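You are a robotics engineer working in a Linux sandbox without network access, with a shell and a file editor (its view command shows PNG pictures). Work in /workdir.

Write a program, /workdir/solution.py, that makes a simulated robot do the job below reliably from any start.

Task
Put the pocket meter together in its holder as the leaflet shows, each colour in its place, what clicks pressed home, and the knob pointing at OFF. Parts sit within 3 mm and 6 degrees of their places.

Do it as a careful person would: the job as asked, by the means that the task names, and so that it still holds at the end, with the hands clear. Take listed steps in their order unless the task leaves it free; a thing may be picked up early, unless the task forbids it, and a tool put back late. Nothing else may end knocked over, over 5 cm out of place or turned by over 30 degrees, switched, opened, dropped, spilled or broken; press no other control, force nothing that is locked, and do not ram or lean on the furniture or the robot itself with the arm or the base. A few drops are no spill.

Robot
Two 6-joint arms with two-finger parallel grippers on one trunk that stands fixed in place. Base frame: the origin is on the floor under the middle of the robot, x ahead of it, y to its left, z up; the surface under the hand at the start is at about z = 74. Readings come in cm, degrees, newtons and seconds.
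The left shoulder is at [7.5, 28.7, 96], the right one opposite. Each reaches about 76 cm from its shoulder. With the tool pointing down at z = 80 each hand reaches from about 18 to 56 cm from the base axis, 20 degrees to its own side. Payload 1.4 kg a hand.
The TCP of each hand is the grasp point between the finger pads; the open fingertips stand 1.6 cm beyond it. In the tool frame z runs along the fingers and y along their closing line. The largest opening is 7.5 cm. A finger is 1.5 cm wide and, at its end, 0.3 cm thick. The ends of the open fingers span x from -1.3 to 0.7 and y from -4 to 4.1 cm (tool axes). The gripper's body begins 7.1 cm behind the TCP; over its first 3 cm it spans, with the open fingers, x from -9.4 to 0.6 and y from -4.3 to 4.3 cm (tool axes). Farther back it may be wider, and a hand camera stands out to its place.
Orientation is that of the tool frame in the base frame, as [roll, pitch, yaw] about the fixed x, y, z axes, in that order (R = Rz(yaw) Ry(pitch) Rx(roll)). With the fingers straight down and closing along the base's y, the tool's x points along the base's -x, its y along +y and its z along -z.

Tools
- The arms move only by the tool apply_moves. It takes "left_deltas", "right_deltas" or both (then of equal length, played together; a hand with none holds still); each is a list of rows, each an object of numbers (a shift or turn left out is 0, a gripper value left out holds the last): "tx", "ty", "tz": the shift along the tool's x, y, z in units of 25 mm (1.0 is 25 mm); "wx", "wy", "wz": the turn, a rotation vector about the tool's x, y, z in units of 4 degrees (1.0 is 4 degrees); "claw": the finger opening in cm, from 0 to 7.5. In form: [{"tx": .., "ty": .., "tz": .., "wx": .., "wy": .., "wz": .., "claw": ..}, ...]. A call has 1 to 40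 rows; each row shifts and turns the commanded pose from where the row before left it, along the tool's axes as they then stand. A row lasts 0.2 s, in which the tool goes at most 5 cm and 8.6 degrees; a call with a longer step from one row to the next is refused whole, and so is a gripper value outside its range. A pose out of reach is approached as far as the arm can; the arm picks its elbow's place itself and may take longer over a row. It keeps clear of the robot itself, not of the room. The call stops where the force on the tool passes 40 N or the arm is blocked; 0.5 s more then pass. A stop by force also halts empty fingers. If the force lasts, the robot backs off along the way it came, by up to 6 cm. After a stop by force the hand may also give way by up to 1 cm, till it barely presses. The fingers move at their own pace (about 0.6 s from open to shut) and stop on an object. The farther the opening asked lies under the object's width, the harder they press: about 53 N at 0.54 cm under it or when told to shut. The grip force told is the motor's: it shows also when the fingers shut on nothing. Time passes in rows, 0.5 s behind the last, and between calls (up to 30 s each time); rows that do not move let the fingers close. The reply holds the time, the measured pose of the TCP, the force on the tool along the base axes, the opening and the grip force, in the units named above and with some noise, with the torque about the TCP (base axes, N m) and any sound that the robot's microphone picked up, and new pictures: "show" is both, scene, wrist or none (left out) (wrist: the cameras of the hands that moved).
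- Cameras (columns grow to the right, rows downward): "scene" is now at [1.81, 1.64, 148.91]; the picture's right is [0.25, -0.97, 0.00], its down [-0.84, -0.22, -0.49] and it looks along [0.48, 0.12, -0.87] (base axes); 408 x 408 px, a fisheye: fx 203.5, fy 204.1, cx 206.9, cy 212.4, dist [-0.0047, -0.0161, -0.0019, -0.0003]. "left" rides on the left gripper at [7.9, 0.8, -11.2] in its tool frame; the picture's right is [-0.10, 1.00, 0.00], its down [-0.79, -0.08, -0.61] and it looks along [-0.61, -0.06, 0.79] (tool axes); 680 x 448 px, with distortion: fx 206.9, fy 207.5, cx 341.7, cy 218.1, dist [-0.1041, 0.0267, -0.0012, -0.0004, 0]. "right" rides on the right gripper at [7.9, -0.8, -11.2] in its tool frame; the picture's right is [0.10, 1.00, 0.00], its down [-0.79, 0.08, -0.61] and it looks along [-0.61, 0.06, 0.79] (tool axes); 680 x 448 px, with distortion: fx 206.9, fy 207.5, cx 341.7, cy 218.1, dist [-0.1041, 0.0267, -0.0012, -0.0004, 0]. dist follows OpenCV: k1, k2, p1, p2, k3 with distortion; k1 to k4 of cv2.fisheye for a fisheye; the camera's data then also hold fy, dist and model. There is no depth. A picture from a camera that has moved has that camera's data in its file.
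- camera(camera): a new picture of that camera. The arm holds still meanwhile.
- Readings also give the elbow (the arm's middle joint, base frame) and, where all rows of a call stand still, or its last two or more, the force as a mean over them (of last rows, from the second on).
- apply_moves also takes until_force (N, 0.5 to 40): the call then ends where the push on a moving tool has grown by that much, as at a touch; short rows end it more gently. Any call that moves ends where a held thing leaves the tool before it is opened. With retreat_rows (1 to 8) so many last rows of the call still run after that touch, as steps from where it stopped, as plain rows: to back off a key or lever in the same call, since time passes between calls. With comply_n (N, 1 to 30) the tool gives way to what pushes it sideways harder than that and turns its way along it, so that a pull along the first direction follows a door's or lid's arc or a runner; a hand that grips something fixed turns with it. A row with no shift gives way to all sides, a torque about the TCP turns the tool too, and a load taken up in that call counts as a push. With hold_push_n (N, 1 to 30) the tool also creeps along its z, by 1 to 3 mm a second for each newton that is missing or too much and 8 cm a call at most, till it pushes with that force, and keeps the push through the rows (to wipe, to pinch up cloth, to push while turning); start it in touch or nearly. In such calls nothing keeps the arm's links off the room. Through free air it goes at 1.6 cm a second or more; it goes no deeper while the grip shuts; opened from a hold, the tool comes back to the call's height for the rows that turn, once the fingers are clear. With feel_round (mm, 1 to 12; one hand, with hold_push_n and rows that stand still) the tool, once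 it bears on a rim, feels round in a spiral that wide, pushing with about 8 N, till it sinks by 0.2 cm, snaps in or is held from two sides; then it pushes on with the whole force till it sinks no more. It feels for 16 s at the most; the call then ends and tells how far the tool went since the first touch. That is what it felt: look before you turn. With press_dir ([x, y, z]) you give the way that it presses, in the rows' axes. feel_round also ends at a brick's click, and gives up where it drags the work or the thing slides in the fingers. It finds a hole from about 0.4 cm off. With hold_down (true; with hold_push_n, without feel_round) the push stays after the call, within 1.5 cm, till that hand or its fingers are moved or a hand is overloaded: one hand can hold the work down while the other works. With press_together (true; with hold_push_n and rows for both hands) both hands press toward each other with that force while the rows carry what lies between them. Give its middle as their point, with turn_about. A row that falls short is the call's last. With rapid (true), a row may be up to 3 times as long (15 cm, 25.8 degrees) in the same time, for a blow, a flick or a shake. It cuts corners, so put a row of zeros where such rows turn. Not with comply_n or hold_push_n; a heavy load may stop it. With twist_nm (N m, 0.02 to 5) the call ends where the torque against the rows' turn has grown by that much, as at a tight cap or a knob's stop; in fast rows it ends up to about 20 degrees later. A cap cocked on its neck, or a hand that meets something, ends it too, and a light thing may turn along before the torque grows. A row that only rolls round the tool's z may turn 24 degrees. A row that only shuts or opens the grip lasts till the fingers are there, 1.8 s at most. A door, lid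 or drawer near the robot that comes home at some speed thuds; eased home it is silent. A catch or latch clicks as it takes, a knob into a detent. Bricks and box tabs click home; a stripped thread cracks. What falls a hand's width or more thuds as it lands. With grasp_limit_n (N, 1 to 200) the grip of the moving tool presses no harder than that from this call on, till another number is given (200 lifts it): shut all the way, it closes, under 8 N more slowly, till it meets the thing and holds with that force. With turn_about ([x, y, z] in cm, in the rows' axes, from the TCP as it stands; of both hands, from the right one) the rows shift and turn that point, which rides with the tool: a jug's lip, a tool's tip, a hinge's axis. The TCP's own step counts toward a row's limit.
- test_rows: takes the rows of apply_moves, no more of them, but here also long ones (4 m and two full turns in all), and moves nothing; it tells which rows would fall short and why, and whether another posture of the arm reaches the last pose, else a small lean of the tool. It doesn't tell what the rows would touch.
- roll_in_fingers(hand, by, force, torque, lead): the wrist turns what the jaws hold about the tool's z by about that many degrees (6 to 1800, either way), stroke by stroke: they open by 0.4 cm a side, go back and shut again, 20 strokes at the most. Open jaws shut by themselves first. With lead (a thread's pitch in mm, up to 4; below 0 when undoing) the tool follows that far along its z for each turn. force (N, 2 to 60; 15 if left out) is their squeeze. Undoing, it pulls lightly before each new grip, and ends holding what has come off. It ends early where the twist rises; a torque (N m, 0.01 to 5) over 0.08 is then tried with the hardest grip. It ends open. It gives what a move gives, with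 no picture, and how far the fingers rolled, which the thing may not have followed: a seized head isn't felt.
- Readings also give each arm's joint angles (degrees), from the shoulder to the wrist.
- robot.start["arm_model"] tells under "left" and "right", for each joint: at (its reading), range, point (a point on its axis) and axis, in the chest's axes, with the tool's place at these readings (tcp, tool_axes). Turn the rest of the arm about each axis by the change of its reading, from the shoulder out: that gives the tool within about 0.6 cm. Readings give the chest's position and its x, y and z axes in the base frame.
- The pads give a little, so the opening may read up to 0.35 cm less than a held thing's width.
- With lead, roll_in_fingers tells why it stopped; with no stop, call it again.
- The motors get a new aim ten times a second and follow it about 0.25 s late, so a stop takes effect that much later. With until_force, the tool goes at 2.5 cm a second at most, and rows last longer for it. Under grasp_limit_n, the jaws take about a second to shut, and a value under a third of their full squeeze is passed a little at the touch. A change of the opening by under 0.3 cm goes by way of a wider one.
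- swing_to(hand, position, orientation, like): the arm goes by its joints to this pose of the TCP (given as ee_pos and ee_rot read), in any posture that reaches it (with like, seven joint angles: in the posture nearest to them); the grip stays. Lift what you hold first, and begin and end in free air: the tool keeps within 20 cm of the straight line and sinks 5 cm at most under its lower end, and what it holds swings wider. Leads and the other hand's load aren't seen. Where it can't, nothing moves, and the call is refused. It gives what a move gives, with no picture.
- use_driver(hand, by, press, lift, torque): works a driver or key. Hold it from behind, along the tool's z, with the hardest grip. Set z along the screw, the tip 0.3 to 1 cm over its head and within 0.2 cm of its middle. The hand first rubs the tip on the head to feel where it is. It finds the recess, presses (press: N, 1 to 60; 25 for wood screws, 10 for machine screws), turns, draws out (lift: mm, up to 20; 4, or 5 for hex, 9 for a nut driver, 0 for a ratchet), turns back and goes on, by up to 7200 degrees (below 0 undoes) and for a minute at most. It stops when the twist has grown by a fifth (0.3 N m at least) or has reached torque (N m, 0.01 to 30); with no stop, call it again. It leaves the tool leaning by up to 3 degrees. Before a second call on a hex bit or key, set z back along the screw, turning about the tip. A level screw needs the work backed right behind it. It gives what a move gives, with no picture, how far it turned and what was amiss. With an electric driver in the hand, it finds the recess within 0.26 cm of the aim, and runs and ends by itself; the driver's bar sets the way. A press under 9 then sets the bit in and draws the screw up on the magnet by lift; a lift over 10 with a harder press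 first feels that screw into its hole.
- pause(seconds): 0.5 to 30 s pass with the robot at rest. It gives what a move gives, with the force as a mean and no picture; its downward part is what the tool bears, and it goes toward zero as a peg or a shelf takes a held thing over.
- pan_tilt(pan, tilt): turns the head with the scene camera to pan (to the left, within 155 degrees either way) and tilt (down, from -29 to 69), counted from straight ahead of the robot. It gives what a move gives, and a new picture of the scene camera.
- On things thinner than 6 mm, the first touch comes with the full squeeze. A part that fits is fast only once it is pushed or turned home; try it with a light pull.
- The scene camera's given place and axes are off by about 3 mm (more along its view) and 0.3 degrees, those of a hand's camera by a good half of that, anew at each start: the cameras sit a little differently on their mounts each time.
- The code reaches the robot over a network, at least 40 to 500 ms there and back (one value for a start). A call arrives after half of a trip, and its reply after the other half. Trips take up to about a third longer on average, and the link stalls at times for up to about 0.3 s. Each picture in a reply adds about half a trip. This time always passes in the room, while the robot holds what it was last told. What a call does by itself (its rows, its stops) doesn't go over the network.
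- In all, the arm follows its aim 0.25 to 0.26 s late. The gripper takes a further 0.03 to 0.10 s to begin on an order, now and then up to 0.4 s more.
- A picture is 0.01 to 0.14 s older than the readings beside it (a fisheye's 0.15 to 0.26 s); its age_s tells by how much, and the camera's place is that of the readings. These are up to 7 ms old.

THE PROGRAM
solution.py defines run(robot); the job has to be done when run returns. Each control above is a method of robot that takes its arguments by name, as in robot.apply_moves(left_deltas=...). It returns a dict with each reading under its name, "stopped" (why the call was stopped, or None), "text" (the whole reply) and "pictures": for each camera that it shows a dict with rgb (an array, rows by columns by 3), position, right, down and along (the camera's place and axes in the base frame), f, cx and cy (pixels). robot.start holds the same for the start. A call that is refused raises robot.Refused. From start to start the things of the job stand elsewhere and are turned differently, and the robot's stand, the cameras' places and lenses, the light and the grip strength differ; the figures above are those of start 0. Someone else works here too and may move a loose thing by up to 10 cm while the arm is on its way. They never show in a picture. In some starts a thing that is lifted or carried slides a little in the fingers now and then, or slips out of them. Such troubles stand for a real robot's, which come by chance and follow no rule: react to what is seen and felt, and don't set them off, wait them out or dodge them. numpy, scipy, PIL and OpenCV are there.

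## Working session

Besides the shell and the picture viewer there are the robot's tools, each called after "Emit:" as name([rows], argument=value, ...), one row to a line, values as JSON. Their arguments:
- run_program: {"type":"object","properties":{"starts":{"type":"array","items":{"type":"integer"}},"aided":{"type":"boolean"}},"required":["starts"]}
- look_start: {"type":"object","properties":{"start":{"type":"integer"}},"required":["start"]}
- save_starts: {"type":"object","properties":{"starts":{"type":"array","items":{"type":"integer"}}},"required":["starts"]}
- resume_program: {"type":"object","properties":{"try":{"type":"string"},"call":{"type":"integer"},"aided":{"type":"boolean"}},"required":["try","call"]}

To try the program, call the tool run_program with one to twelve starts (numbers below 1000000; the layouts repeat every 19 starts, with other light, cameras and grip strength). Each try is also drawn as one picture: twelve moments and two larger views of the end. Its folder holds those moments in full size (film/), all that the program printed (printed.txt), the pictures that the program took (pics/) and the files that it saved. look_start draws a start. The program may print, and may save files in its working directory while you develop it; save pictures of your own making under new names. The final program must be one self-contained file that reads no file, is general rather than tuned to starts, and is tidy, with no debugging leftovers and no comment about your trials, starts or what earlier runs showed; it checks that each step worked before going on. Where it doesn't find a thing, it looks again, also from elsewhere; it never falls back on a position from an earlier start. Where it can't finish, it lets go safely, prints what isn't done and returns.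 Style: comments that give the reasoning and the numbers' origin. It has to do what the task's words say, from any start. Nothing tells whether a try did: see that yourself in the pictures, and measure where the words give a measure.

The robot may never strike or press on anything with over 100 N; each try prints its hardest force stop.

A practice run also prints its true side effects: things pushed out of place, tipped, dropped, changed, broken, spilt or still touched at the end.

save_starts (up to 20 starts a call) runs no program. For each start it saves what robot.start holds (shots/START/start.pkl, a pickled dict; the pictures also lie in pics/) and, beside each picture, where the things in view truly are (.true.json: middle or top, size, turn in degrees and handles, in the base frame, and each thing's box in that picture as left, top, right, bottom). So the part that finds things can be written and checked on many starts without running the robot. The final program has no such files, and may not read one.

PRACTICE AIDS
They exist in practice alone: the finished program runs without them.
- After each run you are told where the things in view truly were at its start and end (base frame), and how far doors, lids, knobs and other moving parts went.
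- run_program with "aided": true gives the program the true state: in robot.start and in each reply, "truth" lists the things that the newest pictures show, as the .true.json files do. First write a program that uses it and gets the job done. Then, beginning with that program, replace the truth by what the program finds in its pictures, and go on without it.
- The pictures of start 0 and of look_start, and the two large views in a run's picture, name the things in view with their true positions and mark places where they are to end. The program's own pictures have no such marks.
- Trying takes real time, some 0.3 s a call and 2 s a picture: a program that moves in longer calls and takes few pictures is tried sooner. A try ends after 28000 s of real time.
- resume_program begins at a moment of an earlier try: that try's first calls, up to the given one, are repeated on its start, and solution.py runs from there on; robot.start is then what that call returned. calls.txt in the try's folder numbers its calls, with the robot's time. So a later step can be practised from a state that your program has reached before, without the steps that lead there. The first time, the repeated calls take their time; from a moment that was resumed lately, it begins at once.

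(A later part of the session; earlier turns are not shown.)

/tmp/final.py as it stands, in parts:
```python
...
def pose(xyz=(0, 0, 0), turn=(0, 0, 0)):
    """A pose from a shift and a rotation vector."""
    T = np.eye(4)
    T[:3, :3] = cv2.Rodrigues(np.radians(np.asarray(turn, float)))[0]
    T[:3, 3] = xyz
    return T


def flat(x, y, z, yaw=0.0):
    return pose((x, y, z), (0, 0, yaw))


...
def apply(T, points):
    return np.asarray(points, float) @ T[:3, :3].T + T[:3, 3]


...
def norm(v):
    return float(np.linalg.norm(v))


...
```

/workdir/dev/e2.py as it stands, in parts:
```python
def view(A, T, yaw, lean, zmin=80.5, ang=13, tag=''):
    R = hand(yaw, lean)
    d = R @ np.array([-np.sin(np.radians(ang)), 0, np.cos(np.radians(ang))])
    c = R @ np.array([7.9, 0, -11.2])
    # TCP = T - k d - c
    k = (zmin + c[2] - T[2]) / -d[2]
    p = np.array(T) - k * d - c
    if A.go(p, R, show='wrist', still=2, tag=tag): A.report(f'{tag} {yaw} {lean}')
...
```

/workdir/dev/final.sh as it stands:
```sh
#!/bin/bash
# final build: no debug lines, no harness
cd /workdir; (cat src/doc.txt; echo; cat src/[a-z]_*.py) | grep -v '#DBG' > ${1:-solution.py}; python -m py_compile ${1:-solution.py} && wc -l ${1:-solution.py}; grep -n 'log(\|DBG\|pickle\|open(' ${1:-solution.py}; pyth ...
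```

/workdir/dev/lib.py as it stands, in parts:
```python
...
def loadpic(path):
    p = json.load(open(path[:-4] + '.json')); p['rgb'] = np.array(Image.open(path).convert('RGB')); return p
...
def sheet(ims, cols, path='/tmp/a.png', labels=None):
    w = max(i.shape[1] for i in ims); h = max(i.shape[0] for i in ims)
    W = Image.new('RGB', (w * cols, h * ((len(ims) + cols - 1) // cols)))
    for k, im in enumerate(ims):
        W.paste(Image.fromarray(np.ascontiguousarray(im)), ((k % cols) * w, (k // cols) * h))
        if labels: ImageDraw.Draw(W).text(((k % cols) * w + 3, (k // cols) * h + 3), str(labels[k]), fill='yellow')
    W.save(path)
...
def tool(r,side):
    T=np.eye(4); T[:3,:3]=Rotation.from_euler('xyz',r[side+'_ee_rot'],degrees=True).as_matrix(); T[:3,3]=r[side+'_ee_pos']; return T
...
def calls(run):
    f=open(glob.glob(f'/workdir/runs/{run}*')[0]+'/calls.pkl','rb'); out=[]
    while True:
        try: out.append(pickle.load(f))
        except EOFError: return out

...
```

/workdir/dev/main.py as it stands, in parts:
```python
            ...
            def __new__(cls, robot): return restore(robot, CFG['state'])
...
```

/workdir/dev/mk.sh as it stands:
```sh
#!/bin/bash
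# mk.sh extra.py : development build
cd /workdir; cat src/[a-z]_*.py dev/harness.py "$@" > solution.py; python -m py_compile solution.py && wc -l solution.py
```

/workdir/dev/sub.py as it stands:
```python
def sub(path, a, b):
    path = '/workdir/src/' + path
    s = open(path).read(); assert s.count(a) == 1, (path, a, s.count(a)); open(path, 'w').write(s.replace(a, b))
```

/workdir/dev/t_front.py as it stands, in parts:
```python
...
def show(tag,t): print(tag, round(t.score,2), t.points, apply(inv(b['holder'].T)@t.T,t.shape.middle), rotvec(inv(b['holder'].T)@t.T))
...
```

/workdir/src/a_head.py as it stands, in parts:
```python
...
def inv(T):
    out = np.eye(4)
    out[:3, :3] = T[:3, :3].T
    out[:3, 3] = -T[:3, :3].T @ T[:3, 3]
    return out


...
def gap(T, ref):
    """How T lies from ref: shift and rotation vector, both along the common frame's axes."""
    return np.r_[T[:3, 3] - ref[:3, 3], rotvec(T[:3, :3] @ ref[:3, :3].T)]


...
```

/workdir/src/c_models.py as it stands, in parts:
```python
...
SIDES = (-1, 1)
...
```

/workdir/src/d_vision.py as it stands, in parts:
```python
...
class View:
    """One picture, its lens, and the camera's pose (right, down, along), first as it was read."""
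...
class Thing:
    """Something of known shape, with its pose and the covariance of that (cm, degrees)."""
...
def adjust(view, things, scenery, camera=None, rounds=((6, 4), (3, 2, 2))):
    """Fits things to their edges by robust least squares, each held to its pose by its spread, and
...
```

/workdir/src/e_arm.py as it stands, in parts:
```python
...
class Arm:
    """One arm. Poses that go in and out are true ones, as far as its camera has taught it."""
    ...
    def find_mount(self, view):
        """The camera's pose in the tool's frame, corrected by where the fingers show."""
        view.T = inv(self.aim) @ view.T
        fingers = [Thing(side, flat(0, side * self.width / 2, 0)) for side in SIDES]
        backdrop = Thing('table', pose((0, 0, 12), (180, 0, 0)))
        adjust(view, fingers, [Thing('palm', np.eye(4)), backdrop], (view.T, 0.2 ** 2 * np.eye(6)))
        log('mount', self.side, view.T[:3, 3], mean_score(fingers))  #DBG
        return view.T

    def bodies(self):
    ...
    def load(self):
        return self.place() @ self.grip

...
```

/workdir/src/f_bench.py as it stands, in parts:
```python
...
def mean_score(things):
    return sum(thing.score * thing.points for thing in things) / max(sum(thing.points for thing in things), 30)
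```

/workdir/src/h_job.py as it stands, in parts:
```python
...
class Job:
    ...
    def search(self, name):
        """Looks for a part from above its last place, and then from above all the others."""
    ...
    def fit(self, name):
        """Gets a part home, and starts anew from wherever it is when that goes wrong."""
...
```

View /tmp/a.png

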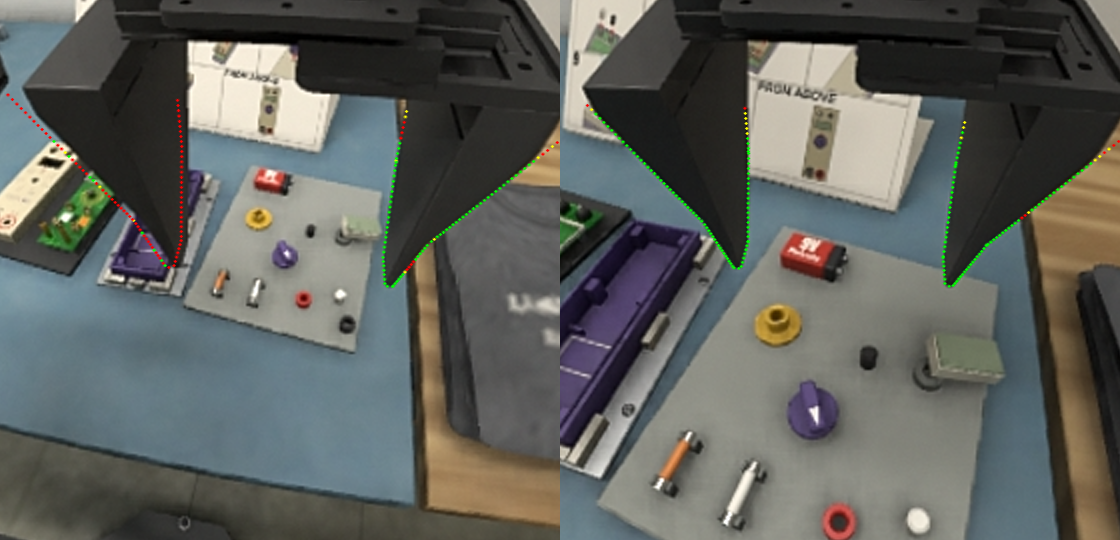

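```bash
cd /workdir && export OMP_NUM_THREADS=1 OPENBLAS_NUM_THREADS=1 && python - <<'E'
exec(open('dev/sub.py').read())
sub('e_arm.py','''        """The camera's pose in the tool's frame, corrected by where the fingers show."""
        view.T = inv(self.aim) @ view.T
        fingers = [Thing(side, flat(0, side * self.width / 2, 0)) for side in SIDES]
        backdrop = Thing('table', pose((0, 0, 12), (180, 0, 0)))
        adjust(view, fingers, [Thing('palm', np.eye(4)), backdrop], (view.T, 0.2 ** 2 * np.eye(6)))
        log('mount', self.side, view.T[:3, 3], mean_score(fingers))  #DBG
        return view.T
''','''        """The camera's pose in the tool's frame, corrected by where the fingers show. It may sit
        5 mm off, which is 15 px at the fingers' roots, so the fit starts from several places."""
        given, fits = inv(self.aim) @ view.T, []
        scenery = [Thing('palm', np.eye(4)), Thing('table', pose((0, 0, 12), (180, 0, 0)))]
        for shift in np.vstack([np.zeros(3), 0.4 * np.eye(3), -0.4 * np.eye(3)]):
            view.T, fingers = given @ pose(shift), [Thing(side, flat(0, side * self.width / 2, 0)) for side in SIDES]
            adjust(view, fingers, scenery, (given, 0.2 ** 2 * np.eye(6)), ((12, 8), (6, 4), (3, 2, 2)))
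            fits.append((mean_score(fingers), view.T))
        log('mount', self.side, max(fits, key=lambda fit: fit[0])[1][:3, 3], max(fit[0] for fit in fits))  #DBG
        return max(fits, key=lambda fit: fit[0])[1]
''')
E
cat > dev/t_mount.py <<'E'
exec(open('/workdir/dev/lib.py').read())
import time
S=[]
def log(*a): S.append(a[-1])
rng=np.random.default_rng(0); R=[]; t0=time.time()
for d in sorted(glob.glob('/workdir/runs/04[0134]_*')):
    r=pickle.load(open(d+'/calls.pkl','rb'))[3]
    for side in ('left','right'):
        pic=loadpic(f'{d}/pics/000_{side}.png'); a=Arm.__new__(Arm); a.side=side; a.aim=tool(r,side); a.width=r[side+'_gripper_width']
        M=a.find_mount(View(pic)); s0=S[-1]; off=gap(M,inv(a.aim)@View(pic).T)
        m=re.search(r'mount '+side+r' \[(.*?)\]',open(d+'/log.txt').read()) if os.path.exists(d+'/log.txt') else None
        ch=norm(np.array(m[1].split(),float)-M[:3,3]) if m else 0
        for k in range(3):
            v=View(pic); u=rng.normal(size=3); v.T=a.aim@pose(0.75*u/norm(u))@M
            M2=a.find_mount(v); R.append((s0,norm(off[:3]),ch,S[-1],norm(apply(M2@inv(M),(0,0,1.2))-(0,0,1.2))))
R=np.array(R); print(len(R),'min',R.min(0),'mean',R.mean(0),'max',R.max(0),np.sort(R[::3,2])[-5:],np.sort(R[:,4])[-5:],(time.time()-t0)/len(R)*.75)
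E
python dev/t_mount.py
```

```text
Traceback (most recent call last):
  File "/workdir/dev/t_mount.py", line 7, in <module>
    r=pickle.load(open(d+'/calls.pkl','rb'))[3]
                  ~~~~^^^^^^^^^^^^^^^^^^^^^
FileNotFoundError: [Errno 2] No such file or directory: '/workdir/runs/041_start311/calls.pkl'
```

```bash
cd /workdir && export OMP_NUM_THREADS=1 OPENBLAS_NUM_THREADS=1 && sed -i 's/04\[0134\]/04[034]/' dev/t_mount.py && python dev/t_mount.py
```

```text
138 min [0.774 0.067 0.003 0.77  0.002] mean [0.844 0.285 0.021 0.844 0.017] max [0.916 0.632 0.51  0.928 0.079] [0.016 0.016 0.018 0.02  0.51 ] [0.045 0.061 0.062 0.075 0.079] 0.21902346870173578
```

```bash
cd /workdir && bash dev/final.sh && grep -c DBG solution.py; grep -n "log(" solution.py | head; python -m pyflakes solution.py 2>&1 | head; cp -r src old/src045; cp solution.py old/final045.py; df -h /workdir | tail -1
```

```text
1968 solution.py
python3.13: No module named pyflakes
/dev/vda        252G  4.6G   77G   6% /
```

Emit:
run_program(starts=[343,345,346,347,348,349,350,351,352,354,355,372])

```text
start 343: the program ran to its end; ended at 695 s after 376 calls; force stops 0; side effects: none; picture: runs/045_start343/film.png
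truly, at the start (base frame, cm): meter board middle [34.3, 15.0, 77.1], turned -107.0 degrees; display block middle [45.8, -17.9, 75.5], turned -96.0 degrees; switch rotor middle [36.4, -8.2, 75.5], turned -29.0 degrees; block battery middle [47.9, -8.1, 75.6], turned 68.0 degrees; white fuse middle [30.1, -9.8, 75.9], turned -96.0 degrees; orange fuse middle [30.5, -5.8, 75.9], turned -96.0 degrees; white button middle [40.6, -14.7, 75.5], turned 62.0 degrees; black button middle [26.3, -19.4, 75.5], turned 36.0 degrees; meter front shell middle [36.9, 23.3, 75.7], turned -107.0 degrees; range knob middle [32.5, -18.0, 75.9], turned -45.0 degrees; black socket collar middle [37.3, -14.1, 75.3], turned -175.0 degrees; red socket collar middle [28.0, -16.3, 75.3], turned 21.0 degrees; parts board middle [38.1, -12.6, 75.0], turned -96.0 degrees; parts board middle [35.7, 19.3, 74.9], turned -107.0 degrees; meter back shell middle [43.5, 3.0, 75.8], turned -90.0 degrees; folded grey t-shirt middle [41.9, -43.7, 76.9], turned -89.0 degrees
truly, at the end (base frame, cm): meter board middle [43.5, 3.0, 77.9], turned -90.0 degrees; display block middle [47.7, 3.0, 77.5], turned -90.0 degrees; white button middle [50.1, 4.2, 78.3], turned 62.0 degrees; black button middle [50.1, 1.6, 78.3], turned 82.0 degrees; meter front shell middle [43.5, 3.0, 77.7], turned -90.0 degrees; range knob middle [44.1, 3.0, 79.0], turned -90.0 degrees; black socket collar middle [36.9, 4.3, 79.1], turned -163.0 degrees; red socket collar middle [36.9, 1.7, 79.1], turned 35.0 degrees; folded grey t-shirt middle [41.9, -43.7, 76.9], turned -89.0 degrees; folded grey t-shirt middle [42.6, -43.4, 74.9], turned -91.0 degrees; remote control middle [29.5, -65.5, 74.8], turned -88.0 degrees; mended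 tuner middle [45.3, -65.0, 74.9], turned -2.0 degrees; parts board middle [35.7, 19.3, 74.9], turned -107.0 degrees; battery pack middle [55.7, -68.0, 74.8], turned -94.0 degrees; parts board middle [38.1, -12.6, 75.0], turned -96.0 degrees
The meter is together, with the knob at OFF.

start 345: the program ran to its end; ended at 515 s after 291 calls; force stops 0; side effects: none; picture: runs/045_start345/film.png
truly, at the start (base frame, cm): meter board middle [41.2, 27.0, 77.1], turned -104.0 degrees; display block middle [51.7, -11.2, 75.5], turned 10.0 degrees; switch rotor middle [51.0, -6.8, 75.5], turned 7.0 degrees; block battery middle [43.1, -0.4, 75.6], turned 59.0 degrees; white fuse middle [33.9, -1.8, 75.9], turned -88.0 degrees; orange fuse middle [33.8, 2.2, 75.9], turned -88.0 degrees; white button middle [33.6, -10.4, 75.5], turned -88.0 degrees; black button middle [33.5, -6.2, 75.5], turned -88.0 degrees; meter front shell middle [43.3, 35.4, 75.7], turned -104.0 degrees; range knob middle [44.4, -9.0, 76.0], turned -88.0 degrees; black socket collar middle [36.8, -10.5, 75.3], turned -164.0 degrees; red socket collar middle [51.9, 3.5, 75.3], turned 53.0 degrees; meter back shell middle [38.5, 13.0, 75.8], turned -90.0 degrees; folded grey t-shirt middle [36.9, -33.7, 76.9], turned -89.0 degrees; parts board middle [42.3, 31.4, 74.9], turned -104.0 degrees; remote control middle [24.5, -55.5, 74.8], turned -88.0 degrees
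truly, at the end (base frame, cm): meter board middle [38.5, 13.0, 77.9], turned -90.0 degrees; display block middle [42.7, 13.0, 77.5], turned 91.0 degrees; white button middle [45.1, 14.3, 78.3], turned -54.0 degrees; black button middle [45.1, 11.7, 78.3], turned -59.0 degrees; meter front shell middle [38.5, 13.0, 77.7], turned -90.0 degrees; range knob middle [39.1, 13.0, 79.0], turned -90.0 degrees; black socket collar middle [31.9, 14.3, 79.1], turned -137.0 degrees; red socket collar middle [31.9, 11.7, 79.1], turned 28.0 degrees; remote control middle [24.5, -55.5, 74.8], turned -88.0 degrees; folded grey t-shirt middle [36.9, -33.7, 76.9], turned -89.0 degrees; mended tuner middle [40.3, -55.0, 74.9], turned -2.0 degrees; folded grey t-shirt middle [37.6, -33.4, 74.9], turned -91.0 degrees; parts board middle [42.3, 31.4, 74.9], turned -104.0 degrees; battery pack middle [50.7, -58.0, 74.8], turned -94.0 degrees; meter back shell middle [38.5, 13.0, 75.8], turned -90.0 degrees
The meter is together, with the knob at OFF.

start 346: the program ran to its end; ended at 573 s after 311 calls; force stops 0; side effects: none; picture: runs/045_start346/film.png
truly, at the start (base frame, cm): meter board middle [41.2, 22.3, 77.1], turned -87.0 degrees; display block middle [42.6, -11.9, 75.5], turned 36.0 degrees; switch rotor middle [32.5, 1.1, 75.5], turned -14.0 degrees; block battery middle [41.8, -0.7, 75.6], turned -90.0 degrees; white fuse middle [25.4, -3.3, 75.9], turned -90.0 degrees; orange fuse middle [25.4, 0.7, 75.9], turned -90.0 degrees; white button middle [28.1, -7.2, 75.5], turned 160.0 degrees; black button middle [22.9, -10.5, 75.5], turned -32.0 degrees; meter front shell middle [40.8, 31.0, 75.7], turned -87.0 degrees; range knob middle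 [35.7, -8.3, 75.9], turned 35.0 degrees; black socket collar middle [37.8, -4.3, 75.3], turned -3.0 degrees; red socket collar middle [34.0, -4.5, 75.3], turned 77.0 degrees; meter back shell middle [38.5, 13.0, 75.8], turned -90.0 degrees; parts board middle [33.6, -5.4, 75.0], turned -90.0 degrees; parts board middle [41.0, 26.8, 74.9], turned -87.0 degrees; folded grey t-shirt middle [36.9, -33.7, 76.9], turned -89.0 degrees
truly, at the end (base frame, cm): meter board middle [38.4, 13.1, 77.9], turned -90.0 degrees; display block middle [42.6, 13.1, 77.5], turned 90.0 degrees; white button middle [45.0, 14.4, 78.3], turned -156.0 degrees; black button middle [45.0, 11.8, 78.3], turned 27.0 degrees; meter front shell middle [38.5, 13.0, 77.7], turned -90.0 degrees; range knob middle [39.1, 13.0, 79.0], turned -90.0 degrees; black socket collar middle [31.9, 14.3, 79.1], turned 9.0 degrees; red socket collar middle [31.9, 11.7, 79.1], turned 90.0 degrees; remote control middle [24.5, -55.5, 74.8], turned -88.0 degrees; folded grey t-shirt middle [36.9, -33.7, 76.9], turned -89.0 degrees; mended tuner middle [40.4, -55.0, 74.9], turned -2.0 degrees; folded grey t-shirt middle [37.6, -33.4, 74.9], turned -91.0 degrees; parts board middle [41.0, 26.8, 74.9], turned -87.0 degrees; battery pack middle [50.7, -58.0, 74.8], turned -94.0 degrees; meter back shell middle [38.5, 13.0, 75.8], turned -90.0 degrees
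The meter is together, with the knob at OFF.

start 347: the program ran to its end; ended at 564 s after 339 calls; force stops 0; side effects: none; picture: runs/045_start347/film.png
truly, at the start (base frame, cm): meter board middle [46.4, 24.9, 77.1], turned -97.0 degrees; display block middle [58.2, -13.0, 75.5], turned -167.0 degrees; switch rotor middle [47.6, -0.8, 75.5], turned 138.0 degrees; block battery middle [55.9, -3.4, 75.6], turned 0.0 degrees; white fuse middle [42.4, -2.8, 75.9], turned -91.0 degrees; black button middle [41.5, 3.7, 75.5], turned -173.0 degrees; meter front shell middle [47.4, 33.6, 75.7], turned -97.0 degrees; range knob middle [52.5, -10.4, 76.0], turned -91.0 degrees; black socket collar middle [41.7, -5.2, 75.3], turned 92.0 degrees; red socket collar middle [53.5, 2.8, 75.3], turned 129.0 degrees; parts board middle [50.6, -4.9, 75.0], turned -91.0 degrees; meter back shell middle [53.5, 13.0, 75.8], turned -90.0 degrees; parts board middle [46.9, 29.4, 74.9], turned -97.0 degrees; folded grey t-shirt middle [51.9, -33.7, 76.9], turned -89.0 degrees; folded grey t-shirt middle [52.6, -33.4, 74.9], turned -91.0 degrees
truly, at the end (base frame, cm): meter board middle [53.5, 13.0, 77.9], turned -90.0 degrees; display block middle [57.7, 13.0, 77.5], turned -90.0 degrees; white button middle [60.1, 14.3, 78.3], turned -52.0 degrees; black button middle [60.1, 11.7, 78.3], turned -173.0 degrees; meter front shell middle [53.5, 13.0, 77.7], turned -90.0 degrees; range knob middle [54.1, 13.0, 79.0], turned -90.0 degrees; black socket collar middle [46.9, 14.3, 79.1], turned 129.0 degrees; red socket collar middle [46.9, 11.7, 79.1], turned 144.0 degrees; remote control middle [39.5, -55.5, 74.8], turned -88.0 degrees; parts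 board middle [46.9, 29.4, 74.9], turned -97.0 degrees; folded grey t-shirt middle [51.9, -33.7, 76.9], turned -89.0 degrees; folded grey t-shirt middle [52.6, -33.4, 74.9], turned -91.0 degrees; mended tuner middle [55.3, -55.0, 74.9], turned -2.0 degrees
The meter is together, with the knob at OFF.

start 348: the program ran to its end; ended at 527 s after 312 calls; force stops 0; side effects: none; picture: runs/045_start348/film.png
truly, at the start (base frame, cm): meter board middle [37.5, 27.3, 77.1], turned -102.0 degrees; display block middle [50.2, -7.5, 75.5], turned -82.0 degrees; switch rotor middle [37.7, -10.5, 75.5], turned 128.0 degrees; block battery middle [49.0, 1.7, 75.6], turned -82.0 degrees; white fuse middle [33.1, -3.2, 75.9], turned -82.0 degrees; orange fuse middle [32.6, 0.7, 75.9], turned -82.0 degrees; white button middle [42.3, -4.4, 75.5], turned -91.0 degrees; black button middle [45.5, -2.1, 75.5], turned -164.0 degrees; meter front shell middle [39.3, 35.8, 75.7], turned -102.0 degrees; range knob middle [44.2, -9.3, 76.0], turned -82.0 degrees; black socket collar middle [38.5, 3.5, 75.3], turned -33.0 degrees; red socket collar middle [38.1, -5.0, 75.3], turned -82.0 degrees; meter back shell middle [38.5, 13.0, 75.8], turned -90.0 degrees; parts board middle [38.5, 31.7, 74.9], turned -102.0 degrees; folded grey t-shirt middle [36.9, -33.7, 76.9], turned -89.0 degrees; remote control middle [24.5, -55.5, 74.8], turned -88.0 degrees
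truly, at the end (base frame, cm): meter board middle [38.4, 13.0, 77.9], turned -90.0 degrees; display block middle [42.6, 13.1, 77.5], turned -90.0 degrees; white button middle [45.0, 14.3, 78.3], turned -60.0 degrees; black button middle [45.0, 11.7, 78.3], turned -147.0 degrees; meter front shell middle [38.5, 13.0, 77.7], turned -90.0 degrees; range knob middle [39.1, 13.0, 79.0], turned -90.0 degrees; black socket collar middle [31.9, 14.3, 79.1], turned -19.0 degrees; red socket collar middle [31.9, 11.7, 79.1], turned -67.0 degrees; remote control middle [24.5, -55.5, 74.8], turned -88.0 degrees; folded grey t-shirt middle [36.9, -33.7, 76.9], turned -89.0 degrees; mended tuner middle [40.3, -55.0, 74.9], turned -2.0 degrees; folded grey t-shirt middle [37.6, -33.4, 74.9], turned -91.0 degrees; parts board middle [38.5, 31.7, 74.9], turned -102.0 degrees; battery pack middle [50.7, -58.0, 74.8], turned -94.0 degrees; meter back shell middle [38.5, 13.0, 75.8], turned -90.0 degrees
The meter is together, with the knob at OFF.

start 349: the program ran to its end; ended at 535 s after 296 calls; force stops 0; side effects: none; picture: runs/045_start349/film.png
truly, at the start (base frame, cm): meter board middle [47.5, 15.8, 77.1], turned -80.0 degrees; display block middle [50.7, -14.9, 75.5], turned -21.0 degrees; switch rotor middle [38.3, -12.3, 75.5], turned 29.0 degrees; block battery middle [49.5, -7.2, 75.6], turned -87.0 degrees; white fuse middle [33.3, -10.8, 75.9], turned -87.0 degrees; orange fuse middle [33.1, -6.8, 75.9], turned -87.0 degrees; white button middle [39.7, -20.2, 75.5], turned 15.0 degrees; black button middle [32.3, -18.9, 75.5], turned -72.0 degrees; meter front shell middle [45.9, 24.4, 75.7], turned -80.0 degrees; range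 knob middle [43.8, -17.8, 76.0], turned -87.0 degrees; black socket collar middle [37.8, -6.9, 75.3], turned 3.0 degrees; red socket collar middle [44.7, -13.9, 75.3], turned -120.0 degrees; meter back shell middle [48.5, 3.0, 75.8], turned -90.0 degrees; parts board middle [41.6, -12.4, 75.0], turned -87.0 degrees; parts board middle [46.7, 20.2, 74.9], turned -80.0 degrees; folded grey t-shirt middle [46.9, -43.7, 76.9], turned -89.0 degrees
truly, at the end (base frame, cm): meter board middle [48.5, 3.0, 77.9], turned -90.0 degrees; display block middle [52.7, 3.0, 77.5], turned -90.0 degrees; black button middle [55.0, 1.7, 78.3], turned -42.0 degrees; meter front shell middle [48.5, 3.0, 77.7], turned -90.0 degrees; range knob middle [49.1, 3.0, 79.0], turned -90.0 degrees; black socket collar middle [41.9, 4.4, 79.1], turned 13.0 degrees; red socket collar middle [41.9, 1.8, 79.1], turned -88.0 degrees; remote control middle [34.5, -65.5, 74.8], turned -88.0 degrees; folded grey t-shirt middle [46.9, -43.7, 76.9], turned -89.0 degrees; folded grey t-shirt middle [47.6, -43.4, 74.9], turned -91.0 degrees; mended tuner middle [50.4, -65.0, 74.9], turned -2.0 degrees; parts board middle [46.7, 20.2, 74.9], turned -80.0 degrees
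The meter is together, with the knob at OFF.

start 350: the program ran to its end; ended at 574 s after 366 calls; force stops 0; side effects: none; picture: runs/045_start350/film.png
truly, at the start (base frame, cm): meter board middle [47.8, 17.7, 77.1], turned -91.0 degrees; display block middle [50.7, -10.3, 75.5], turned -107.0 degrees; switch rotor middle [44.1, -3.8, 75.5], turned -86.0 degrees; block battery middle [50.3, -3.6, 75.6], turned -86.0 degrees; white fuse middle [34.1, -7.4, 75.9], turned -86.0 degrees; orange fuse middle [33.8, -3.4, 75.9], turned -86.0 degrees; white button middle [40.7, -9.0, 75.5], turned 39.0 degrees; black button middle [35.5, -9.9, 75.5], turned -175.0 degrees; meter front shell middle [47.9, 26.4, 75.7], turned -91.0 degrees; range knob middle [34.4, -14.9, 75.9], turned 80.0 degrees; black socket collar middle [39.2, -14.1, 75.3], turned -86.0 degrees; red socket collar middle [40.1, -5.1, 75.3], turned -113.0 degrees; parts board middle [47.9, 22.2, 74.9], turned -91.0 degrees; meter back shell middle [53.5, 8.0, 75.8], turned -90.0 degrees; remote control middle [39.5, -60.5, 74.8], turned -88.0 degrees; parts board middle [42.4, -8.9, 75.0], turned -86.0 degrees
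truly, at the end (base frame, cm): meter board middle [53.5, 8.0, 77.9], turned -90.0 degrees; display block middle [57.7, 8.0, 77.5], turned -90.0 degrees; white button middle [60.1, 9.3, 78.3], turned 69.0 degrees; black button middle [60.1, 6.7, 78.3], turned -161.0 degrees; meter front shell middle [53.5, 8.0, 77.7], turned -90.0 degrees; range knob middle [54.1, 8.0, 79.0], turned -90.0 degrees; black socket collar middle [46.9, 9.3, 79.1], turned -72.0 degrees; red socket collar middle [46.9, 6.7, 79.1], turned -100.0 degrees; remote control middle [39.5, -60.5, 74.8], turned -88.0 degrees; folded grey t-shirt middle [51.9, -38.7, 76.9], turned -89.0 degrees; folded grey t-shirt middle [52.6, -38.4, 74.9], turned -91.0 degrees; mended tuner middle [55.4, -60.0, 74.9], turned -2.0 degrees; parts board middle [47.9, 22.2, 74.9], turned -91.0 degrees
The meter is together, with the knob at OFF.

start 351: the program ran to its end; ended at 505 s after 303 calls; force stops 0; side effects: none; picture: runs/045_start351/film.png
truly, at the start (base frame, cm): meter board middle [53.5, 29.5, 77.1], turned -90.0 degrees; display block middle [50.2, -4.9, 75.5], turned -49.0 degrees; switch rotor middle [38.7, -4.5, 75.5], turned 158.0 degrees; block battery middle [52.2, 5.4, 75.6], turned -96.0 degrees; white fuse middle [35.6, 4.2, 75.9], turned -96.0 degrees; orange fuse middle [36.0, 8.2, 75.9], turned -96.0 degrees; white button middle [34.7, -0.7, 75.5], turned -91.0 degrees; black button middle [38.6, 10.5, 75.5], turned -37.0 degrees; meter front shell middle [53.5, 38.2, 75.7], turned -90.0 degrees; range knob middle [41.6, 0.2, 75.9], turned 3.0 degrees; black socket collar middle [46.1, 0.6, 75.3], turned 120.0 degrees; red socket collar middle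 [51.6, 0.4, 75.3], turned 125.0 degrees; parts board middle [43.5, 1.4, 75.0], turned -96.0 degrees; meter back shell middle [53.5, 18.0, 75.8], turned -90.0 degrees; parts board middle [53.5, 34.0, 74.9], turned -90.0 degrees; folded grey t-shirt middle [51.9, -28.7, 76.9], turned -89.0 degrees
truly, at the end (base frame, cm): meter board middle [53.4, 18.0, 77.9], turned -90.0 degrees; display block middle [57.6, 18.0, 77.5], turned -90.0 degrees; white button middle [60.0, 19.3, 78.3], turned -61.0 degrees; black button middle [60.0, 16.7, 78.3], turned -21.0 degrees; meter front shell middle [53.5, 18.0, 77.7], turned -90.0 degrees; range knob middle [54.1, 18.0, 79.0], turned -90.0 degrees; black socket collar middle [46.9, 19.3, 79.1], turned 133.0 degrees; red socket collar middle [46.9, 16.7, 79.1], turned 138.0 degrees; remote control middle [39.5, -50.5, 74.8], turned -88.0 degrees; mended tuner middle [55.3, -50.0, 74.9], turned -2.0 degrees; folded grey t-shirt middle [51.9, -28.7, 76.9], turned -89.0 degrees; parts board middle [53.5, 34.0, 74.9], turned -90.0 degrees; folded grey t-shirt middle [52.6, -28.4, 74.9], turned -91.0 degrees
The meter is together, with the knob at OFF.

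start 352: the program ran to its end; ended at 553 s after 346 calls; force stops 0; side effects: none; picture: runs/045_start352/film.png
truly, at the start (base frame, cm): meter board middle [50.6, 16.5, 77.1], turned -75.0 degrees; display block middle [60.1, -15.8, 75.5], turned 10.0 degrees; switch rotor middle [52.6, -11.2, 75.5], turned -88.0 degrees; block battery middle [59.8, -9.7, 75.6], turned -43.0 degrees; white fuse middle [42.3, -12.7, 75.9], turned -88.0 degrees; orange fuse middle [42.1, -8.7, 75.9], turned -88.0 degrees; white button middle [49.5, -22.4, 75.5], turned -12.0 degrees; black button middle [43.4, -20.6, 75.5], turned 33.0 degrees; meter front shell middle [48.4, 24.9, 75.7], turned -75.0 degrees; range knob middle [52.3, -16.1, 75.9], turned -11.0 degrees; red socket collar middle [61.0, -20.3, 75.3], turned 139.0 degrees; parts board middle [50.5, -14.4, 75.0], turned -88.0 degrees; meter back shell middle [48.5, 3.0, 75.8], turned -90.0 degrees; parts board middle [49.4, 20.9, 74.9], turned -75.0 degrees; folded grey t-shirt middle [46.9, -43.7, 76.9], turned -89.0 degrees; folded grey t-shirt middle [47.6, -43.4, 74.9], turned -91.0 degrees
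truly, at the end (base frame, cm): meter board middle [48.5, 3.0, 77.9], turned -90.0 degrees; display block middle [52.7, 3.0, 77.5], turned 90.0 degrees; switch rotor middle [49.1, 3.0, 77.5], turned -73.0 degrees; white button middle [55.1, 4.3, 78.3], turned 2.0 degrees; black button middle [55.1, 1.7, 78.3], turned 49.0 degrees; meter front shell middle [48.5, 3.0, 77.7], turned -90.0 degrees; range knob middle [49.1, 3.0, 79.0], turned -91.0 degrees; black socket collar middle [41.9, 4.3, 79.1], turned -54.0 degrees; red socket collar middle [41.9, 1.7, 79.1], turned 168.0 degrees; folded grey t-shirt middle [46.9, -43.7, 76.9], turned -89.0 degrees; remote control middle [34.5, -65.5, 74.8], turned -88.0 degrees; folded grey t-shirt middle [47.6, -43.4, 74.9], turned -91.0 degrees; mended tuner middle [50.3, -65.0, 74.9], turned -2.0 degrees; parts board middle [49.4, 20.9, 74.9], turned -75.0 degrees
The meter is together, with the knob at OFF.

start 354: the program ran to its end; ended at 534 s after 322 calls; force stops 0; side effects: none; picture: runs/045_start354/film.png
truly, at the start (base frame, cm): meter board middle [36.8, 20.3, 77.1], turned -102.0 degrees; display block middle [47.9, -8.0, 75.5], turned 99.0 degrees; switch rotor middle [39.6, -2.5, 75.5], turned -83.0 degrees; block battery middle [45.8, -0.8, 75.6], turned 89.0 degrees; white fuse middle [29.8, -6.6, 75.9], turned -83.0 degrees; orange fuse middle [29.3, -2.7, 75.9], turned -83.0 degrees; white button middle [32.9, -16.2, 75.5], turned -150.0 degrees; black button middle [34.7, -8.5, 75.5], turned -177.0 degrees; meter front shell middle [38.7, 28.8, 75.7], turned -102.0 degrees; range knob middle [38.9, -7.7, 75.9], turned 35.0 degrees; black socket collar middle [38.7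, -13.2, 75.3], turned -37.0 degrees; red socket collar middle [42.9, -12.0, 75.3], turned 61.0 degrees; parts board middle [38.2, -7.7, 75.0], turned -83.0 degrees; meter back shell middle [38.5, 8.0, 75.8], turned -90.0 degrees; parts board middle [37.8, 24.7, 74.9], turned -102.0 degrees; folded grey t-shirt middle [36.9, -38.7, 76.9], turned -89.0 degrees
truly, at the end (base frame, cm): meter board middle [38.4, 8.0, 77.9], turned -90.0 degrees; display block middle [42.6, 8.0, 77.5], turned 90.0 degrees; white button middle [45.0, 9.3, 78.3], turned -135.0 degrees; black button middle [45.0, 6.7, 78.3], turned -162.0 degrees; meter front shell middle [38.5, 8.0, 77.7], turned -90.0 degrees; range knob middle [39.1, 8.0, 79.0], turned -90.0 degrees; black socket collar middle [31.9, 9.3, 79.1], turned 9.0 degrees; folded grey t-shirt middle [36.9, -38.7, 76.9], turned -89.0 degrees; remote control middle [24.5, -60.5, 74.8], turned -88.0 degrees; folded grey t-shirt middle [37.6, -38.4, 74.9], turned -91.0 degrees; mended tuner middle [40.3, -60.0, 74.9], turned -2.0 degrees; parts board middle [37.8, 24.7, 74.9], turned -102.0 degrees; battery pack middle [50.7, -63.0, 74.8], turned -94.0 degrees
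The meter is together, with the knob at OFF.

start 355: the program ran to its end; ended at 513 s after 326 calls; force stops 0; side effects: none; picture: runs/045_start355/film.png
truly, at the start (base frame, cm): meter board middle [42.8, 22.5, 77.1], turned -118.0 degrees; display block middle [58.8, -8.8, 75.5], turned -138.0 degrees; switch rotor middle [45.9, 1.1, 75.5], turned -32.0 degrees; block battery middle [57.5, -2.6, 75.6], turned -100.0 degrees; white fuse middle [41.0, -4.7, 75.9], turned -89.0 degrees; orange fuse middle [40.9, -0.7, 75.9], turned -89.0 degrees; white button middle [40.9, -10.3, 75.5], turned 140.0 degrees; black button middle [45.3, -5.1, 75.5], turned 59.0 degrees; meter front shell middle [47.0, 30.1, 75.7], turned -118.0 degrees; range knob middle [52.6, -2.2, 75.9], turned 1.0 degrees; black socket collar middle [53.0, -6.1, 75.3], turned 138.0 degrees; red socket collar middle [44.8, -9.6, 75.3], turned 95.0 degrees; parts board middle [49.2, -6.5, 75.0], turned -89.0 degrees; parts board middle [45.0, 26.4, 74.9], turned -118.0 degrees; meter back shell middle [48.5, 8.0, 75.8], turned -90.0 degrees; folded grey t-shirt middle [46.9, -38.7, 76.9], turned -89.0 degrees
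truly, at the end (base frame, cm): meter board middle [48.5, 8.0, 77.9], turned -90.0 degrees; display block middle [52.7, 8.0, 77.5], turned -90.0 degrees; white button middle [55.1, 9.3, 78.3], turned 172.0 degrees; black button middle [55.1, 6.7, 78.3], turned 70.0 degrees; meter front shell middle [48.5, 8.0, 77.7], turned -90.0 degrees; range knob middle [49.1, 8.0, 79.0], turned -90.0 degrees; red socket collar middle [41.9, 6.7, 79.1], turned 112.0 degrees; remote control middle [34.5, -60.5, 74.8], turned -88.0 degrees; folded grey t-shirt middle [46.9, -38.7, 76.9], turned -89.0 degrees; folded grey t-shirt middle [47.6, -38.4, 74.9], turned -91.0 degrees; mended tuner middle [50.3, -60.0, 74.9], turned -2.0 degrees; parts board middle [45.0, 26.4, 74.9], turned -118.0 degrees
The meter is together, with the knob at OFF.

start 372: the program ran to its end; ended at 531 s after 333 calls; force stops 0; side effects: none; picture: runs/045_start372/film.png
truly, at the start (base frame, cm): meter board middle [50.1, 8.2, 77.1], turned -97.0 degrees; display block middle [50.9, -25.8, 76.0], turned 103.0 degrees; switch rotor middle [51.1, -13.4, 75.5], turned -97.0 degrees; block battery middle [57.3, -14.3, 75.6], turned -97.0 degrees; white fuse middle [40.6, -15.0, 75.9], turned -97.0 degrees; orange fuse middle [41.2, -11.1, 75.9], turned -97.0 degrees; white button middle [41.4, -23.8, 75.5], turned -150.0 degrees; black button middle [49.9, -19.9, 75.5], turned 103.0 degrees; meter front shell middle [51.1, 16.9, 75.7], turned -97.0 degrees; range knob middle [45.6, -17.4, 75.9], turned 120.0 degrees; black socket collar middle [38.5, -24.7, 75.3], turned 79.0 degrees; red socket collar middle [40.6, -20.1, 75.3], turned -163.0 degrees; meter back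 shell middle [48.5, -2.0, 75.8], turned -90.0 degrees; parts board middle [48.5, -18.1, 75.0], turned -97.0 degrees; parts board middle [50.6, 12.7, 74.9], turned -97.0 degrees; folded grey t-shirt middle [46.9, -48.7, 76.9], turned -89.0 degrees
truly, at the end (base frame, cm): meter board middle [48.4, -1.9, 77.9], turned -90.0 degrees; display block middle [52.6, -1.9, 77.5], turned 90.0 degrees; switch rotor middle [49.0, -2.0, 77.5], turned -81.0 degrees; white button middle [55.0, -0.6, 78.3], turned -143.0 degrees; black button middle [55.0, -3.2, 78.3], turned 115.0 degrees; meter front shell middle [48.5, -1.9, 77.7], turned -90.0 degrees; range knob middle [49.1, -1.9, 79.0], turned -90.0 degrees; black socket collar middle [41.9, -0.7, 79.1], turned 113.0 degrees; red socket collar middle [41.9, -3.3, 79.1], turned -149.0 degrees; folded grey t-shirt middle [46.9, -48.7, 76.9], turned -89.0 degrees; folded grey t-shirt middle [47.6, -48.4, 74.9], turned -91.0 degrees; remote control middle [34.5, -70.5, 74.8], turned -88.0 degrees; mended tuner middle [50.4, -70.0, 74.9], turned -2.0 degrees; green plug middle [60.7, 54.5, 74.6], turned 90.0 degrees
The meter is together, with the knob at OFF.
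```

```bash
cd /workdir && export OMP_NUM_THREADS=1 OPENBLAS_NUM_THREADS=1 && cat > dev/ends.py <<'E'
exec(open('/workdir/dev/lib.py').read())
ims=[];lab=[]
for d in sorted(glob.glob(f'/workdir/runs/{sys.argv[1]}_*')):
    f=sorted(glob.glob(d+'/pics/*.png'))[-1]; im=np.array(Image.open(f).convert('RGB'))[::-1,::-1]
    ims.append(cv2.resize(im[125:285,260:420],(320,320),interpolation=cv2.INTER_CUBIC)); lab.append(d[-3:])
sheet(ims,4,labels=lab)
E
python dev/ends.py 045 && echo ok
```

```text
ok
```

View /tmp/a.png

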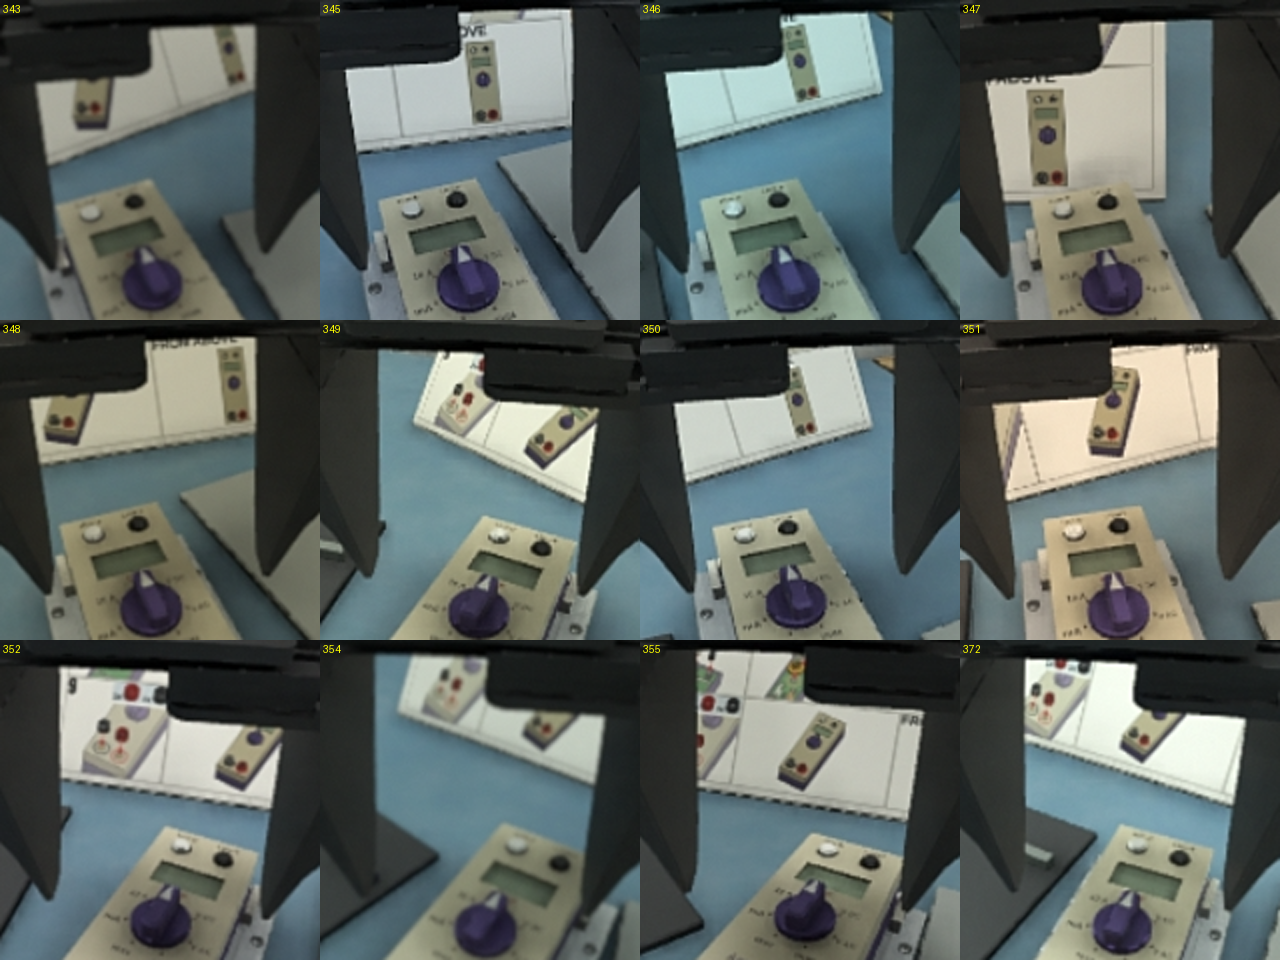

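View /workdir/runs/045_start355/film.png

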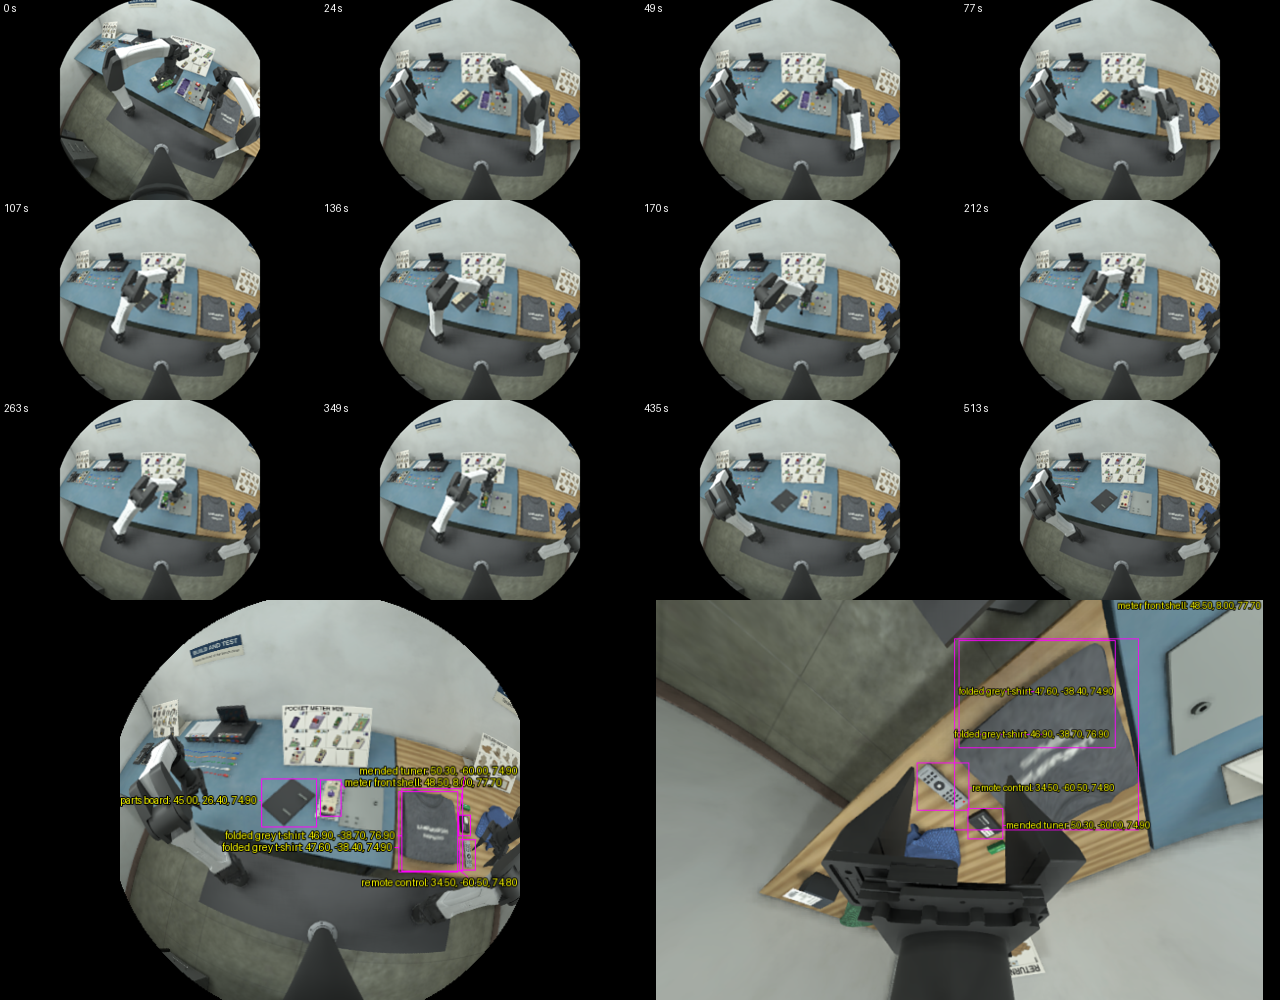

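```bash
cd /workdir && export OMP_NUM_THREADS=1 OPENBLAS_NUM_THREADS=1 && sed -i 's/im\[125:285,260:420\]/im[205:385,250:430]/' dev/ends.py && python dev/ends.py 045 && echo ok; head -5 runs/045_start343/calls.txt; grep -il "left the tool" runs/045*/calls.txt
```

```text
ok
1 2.3 s swing_to
2 3.9 s swing_to
3 5.5 s pan_tilt
4 10.7 s apply_moves
5 11.0 s camera
```

View /tmp/a.png

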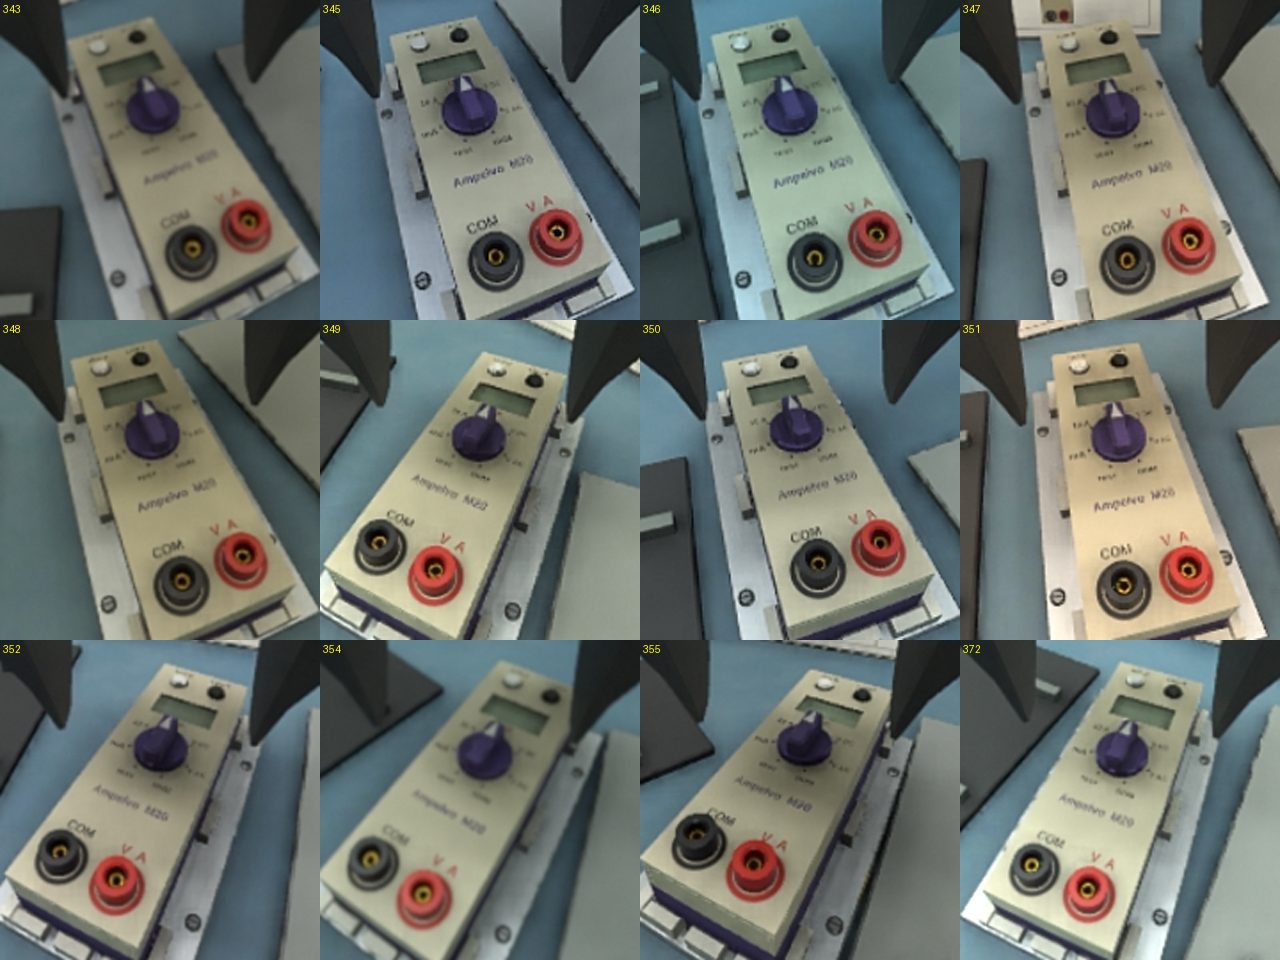

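```bash
cd /workdir && bash dev/mk.sh dev/main.py; cat dev/cfg.json
```

```text
2070 solution.py
{}
```

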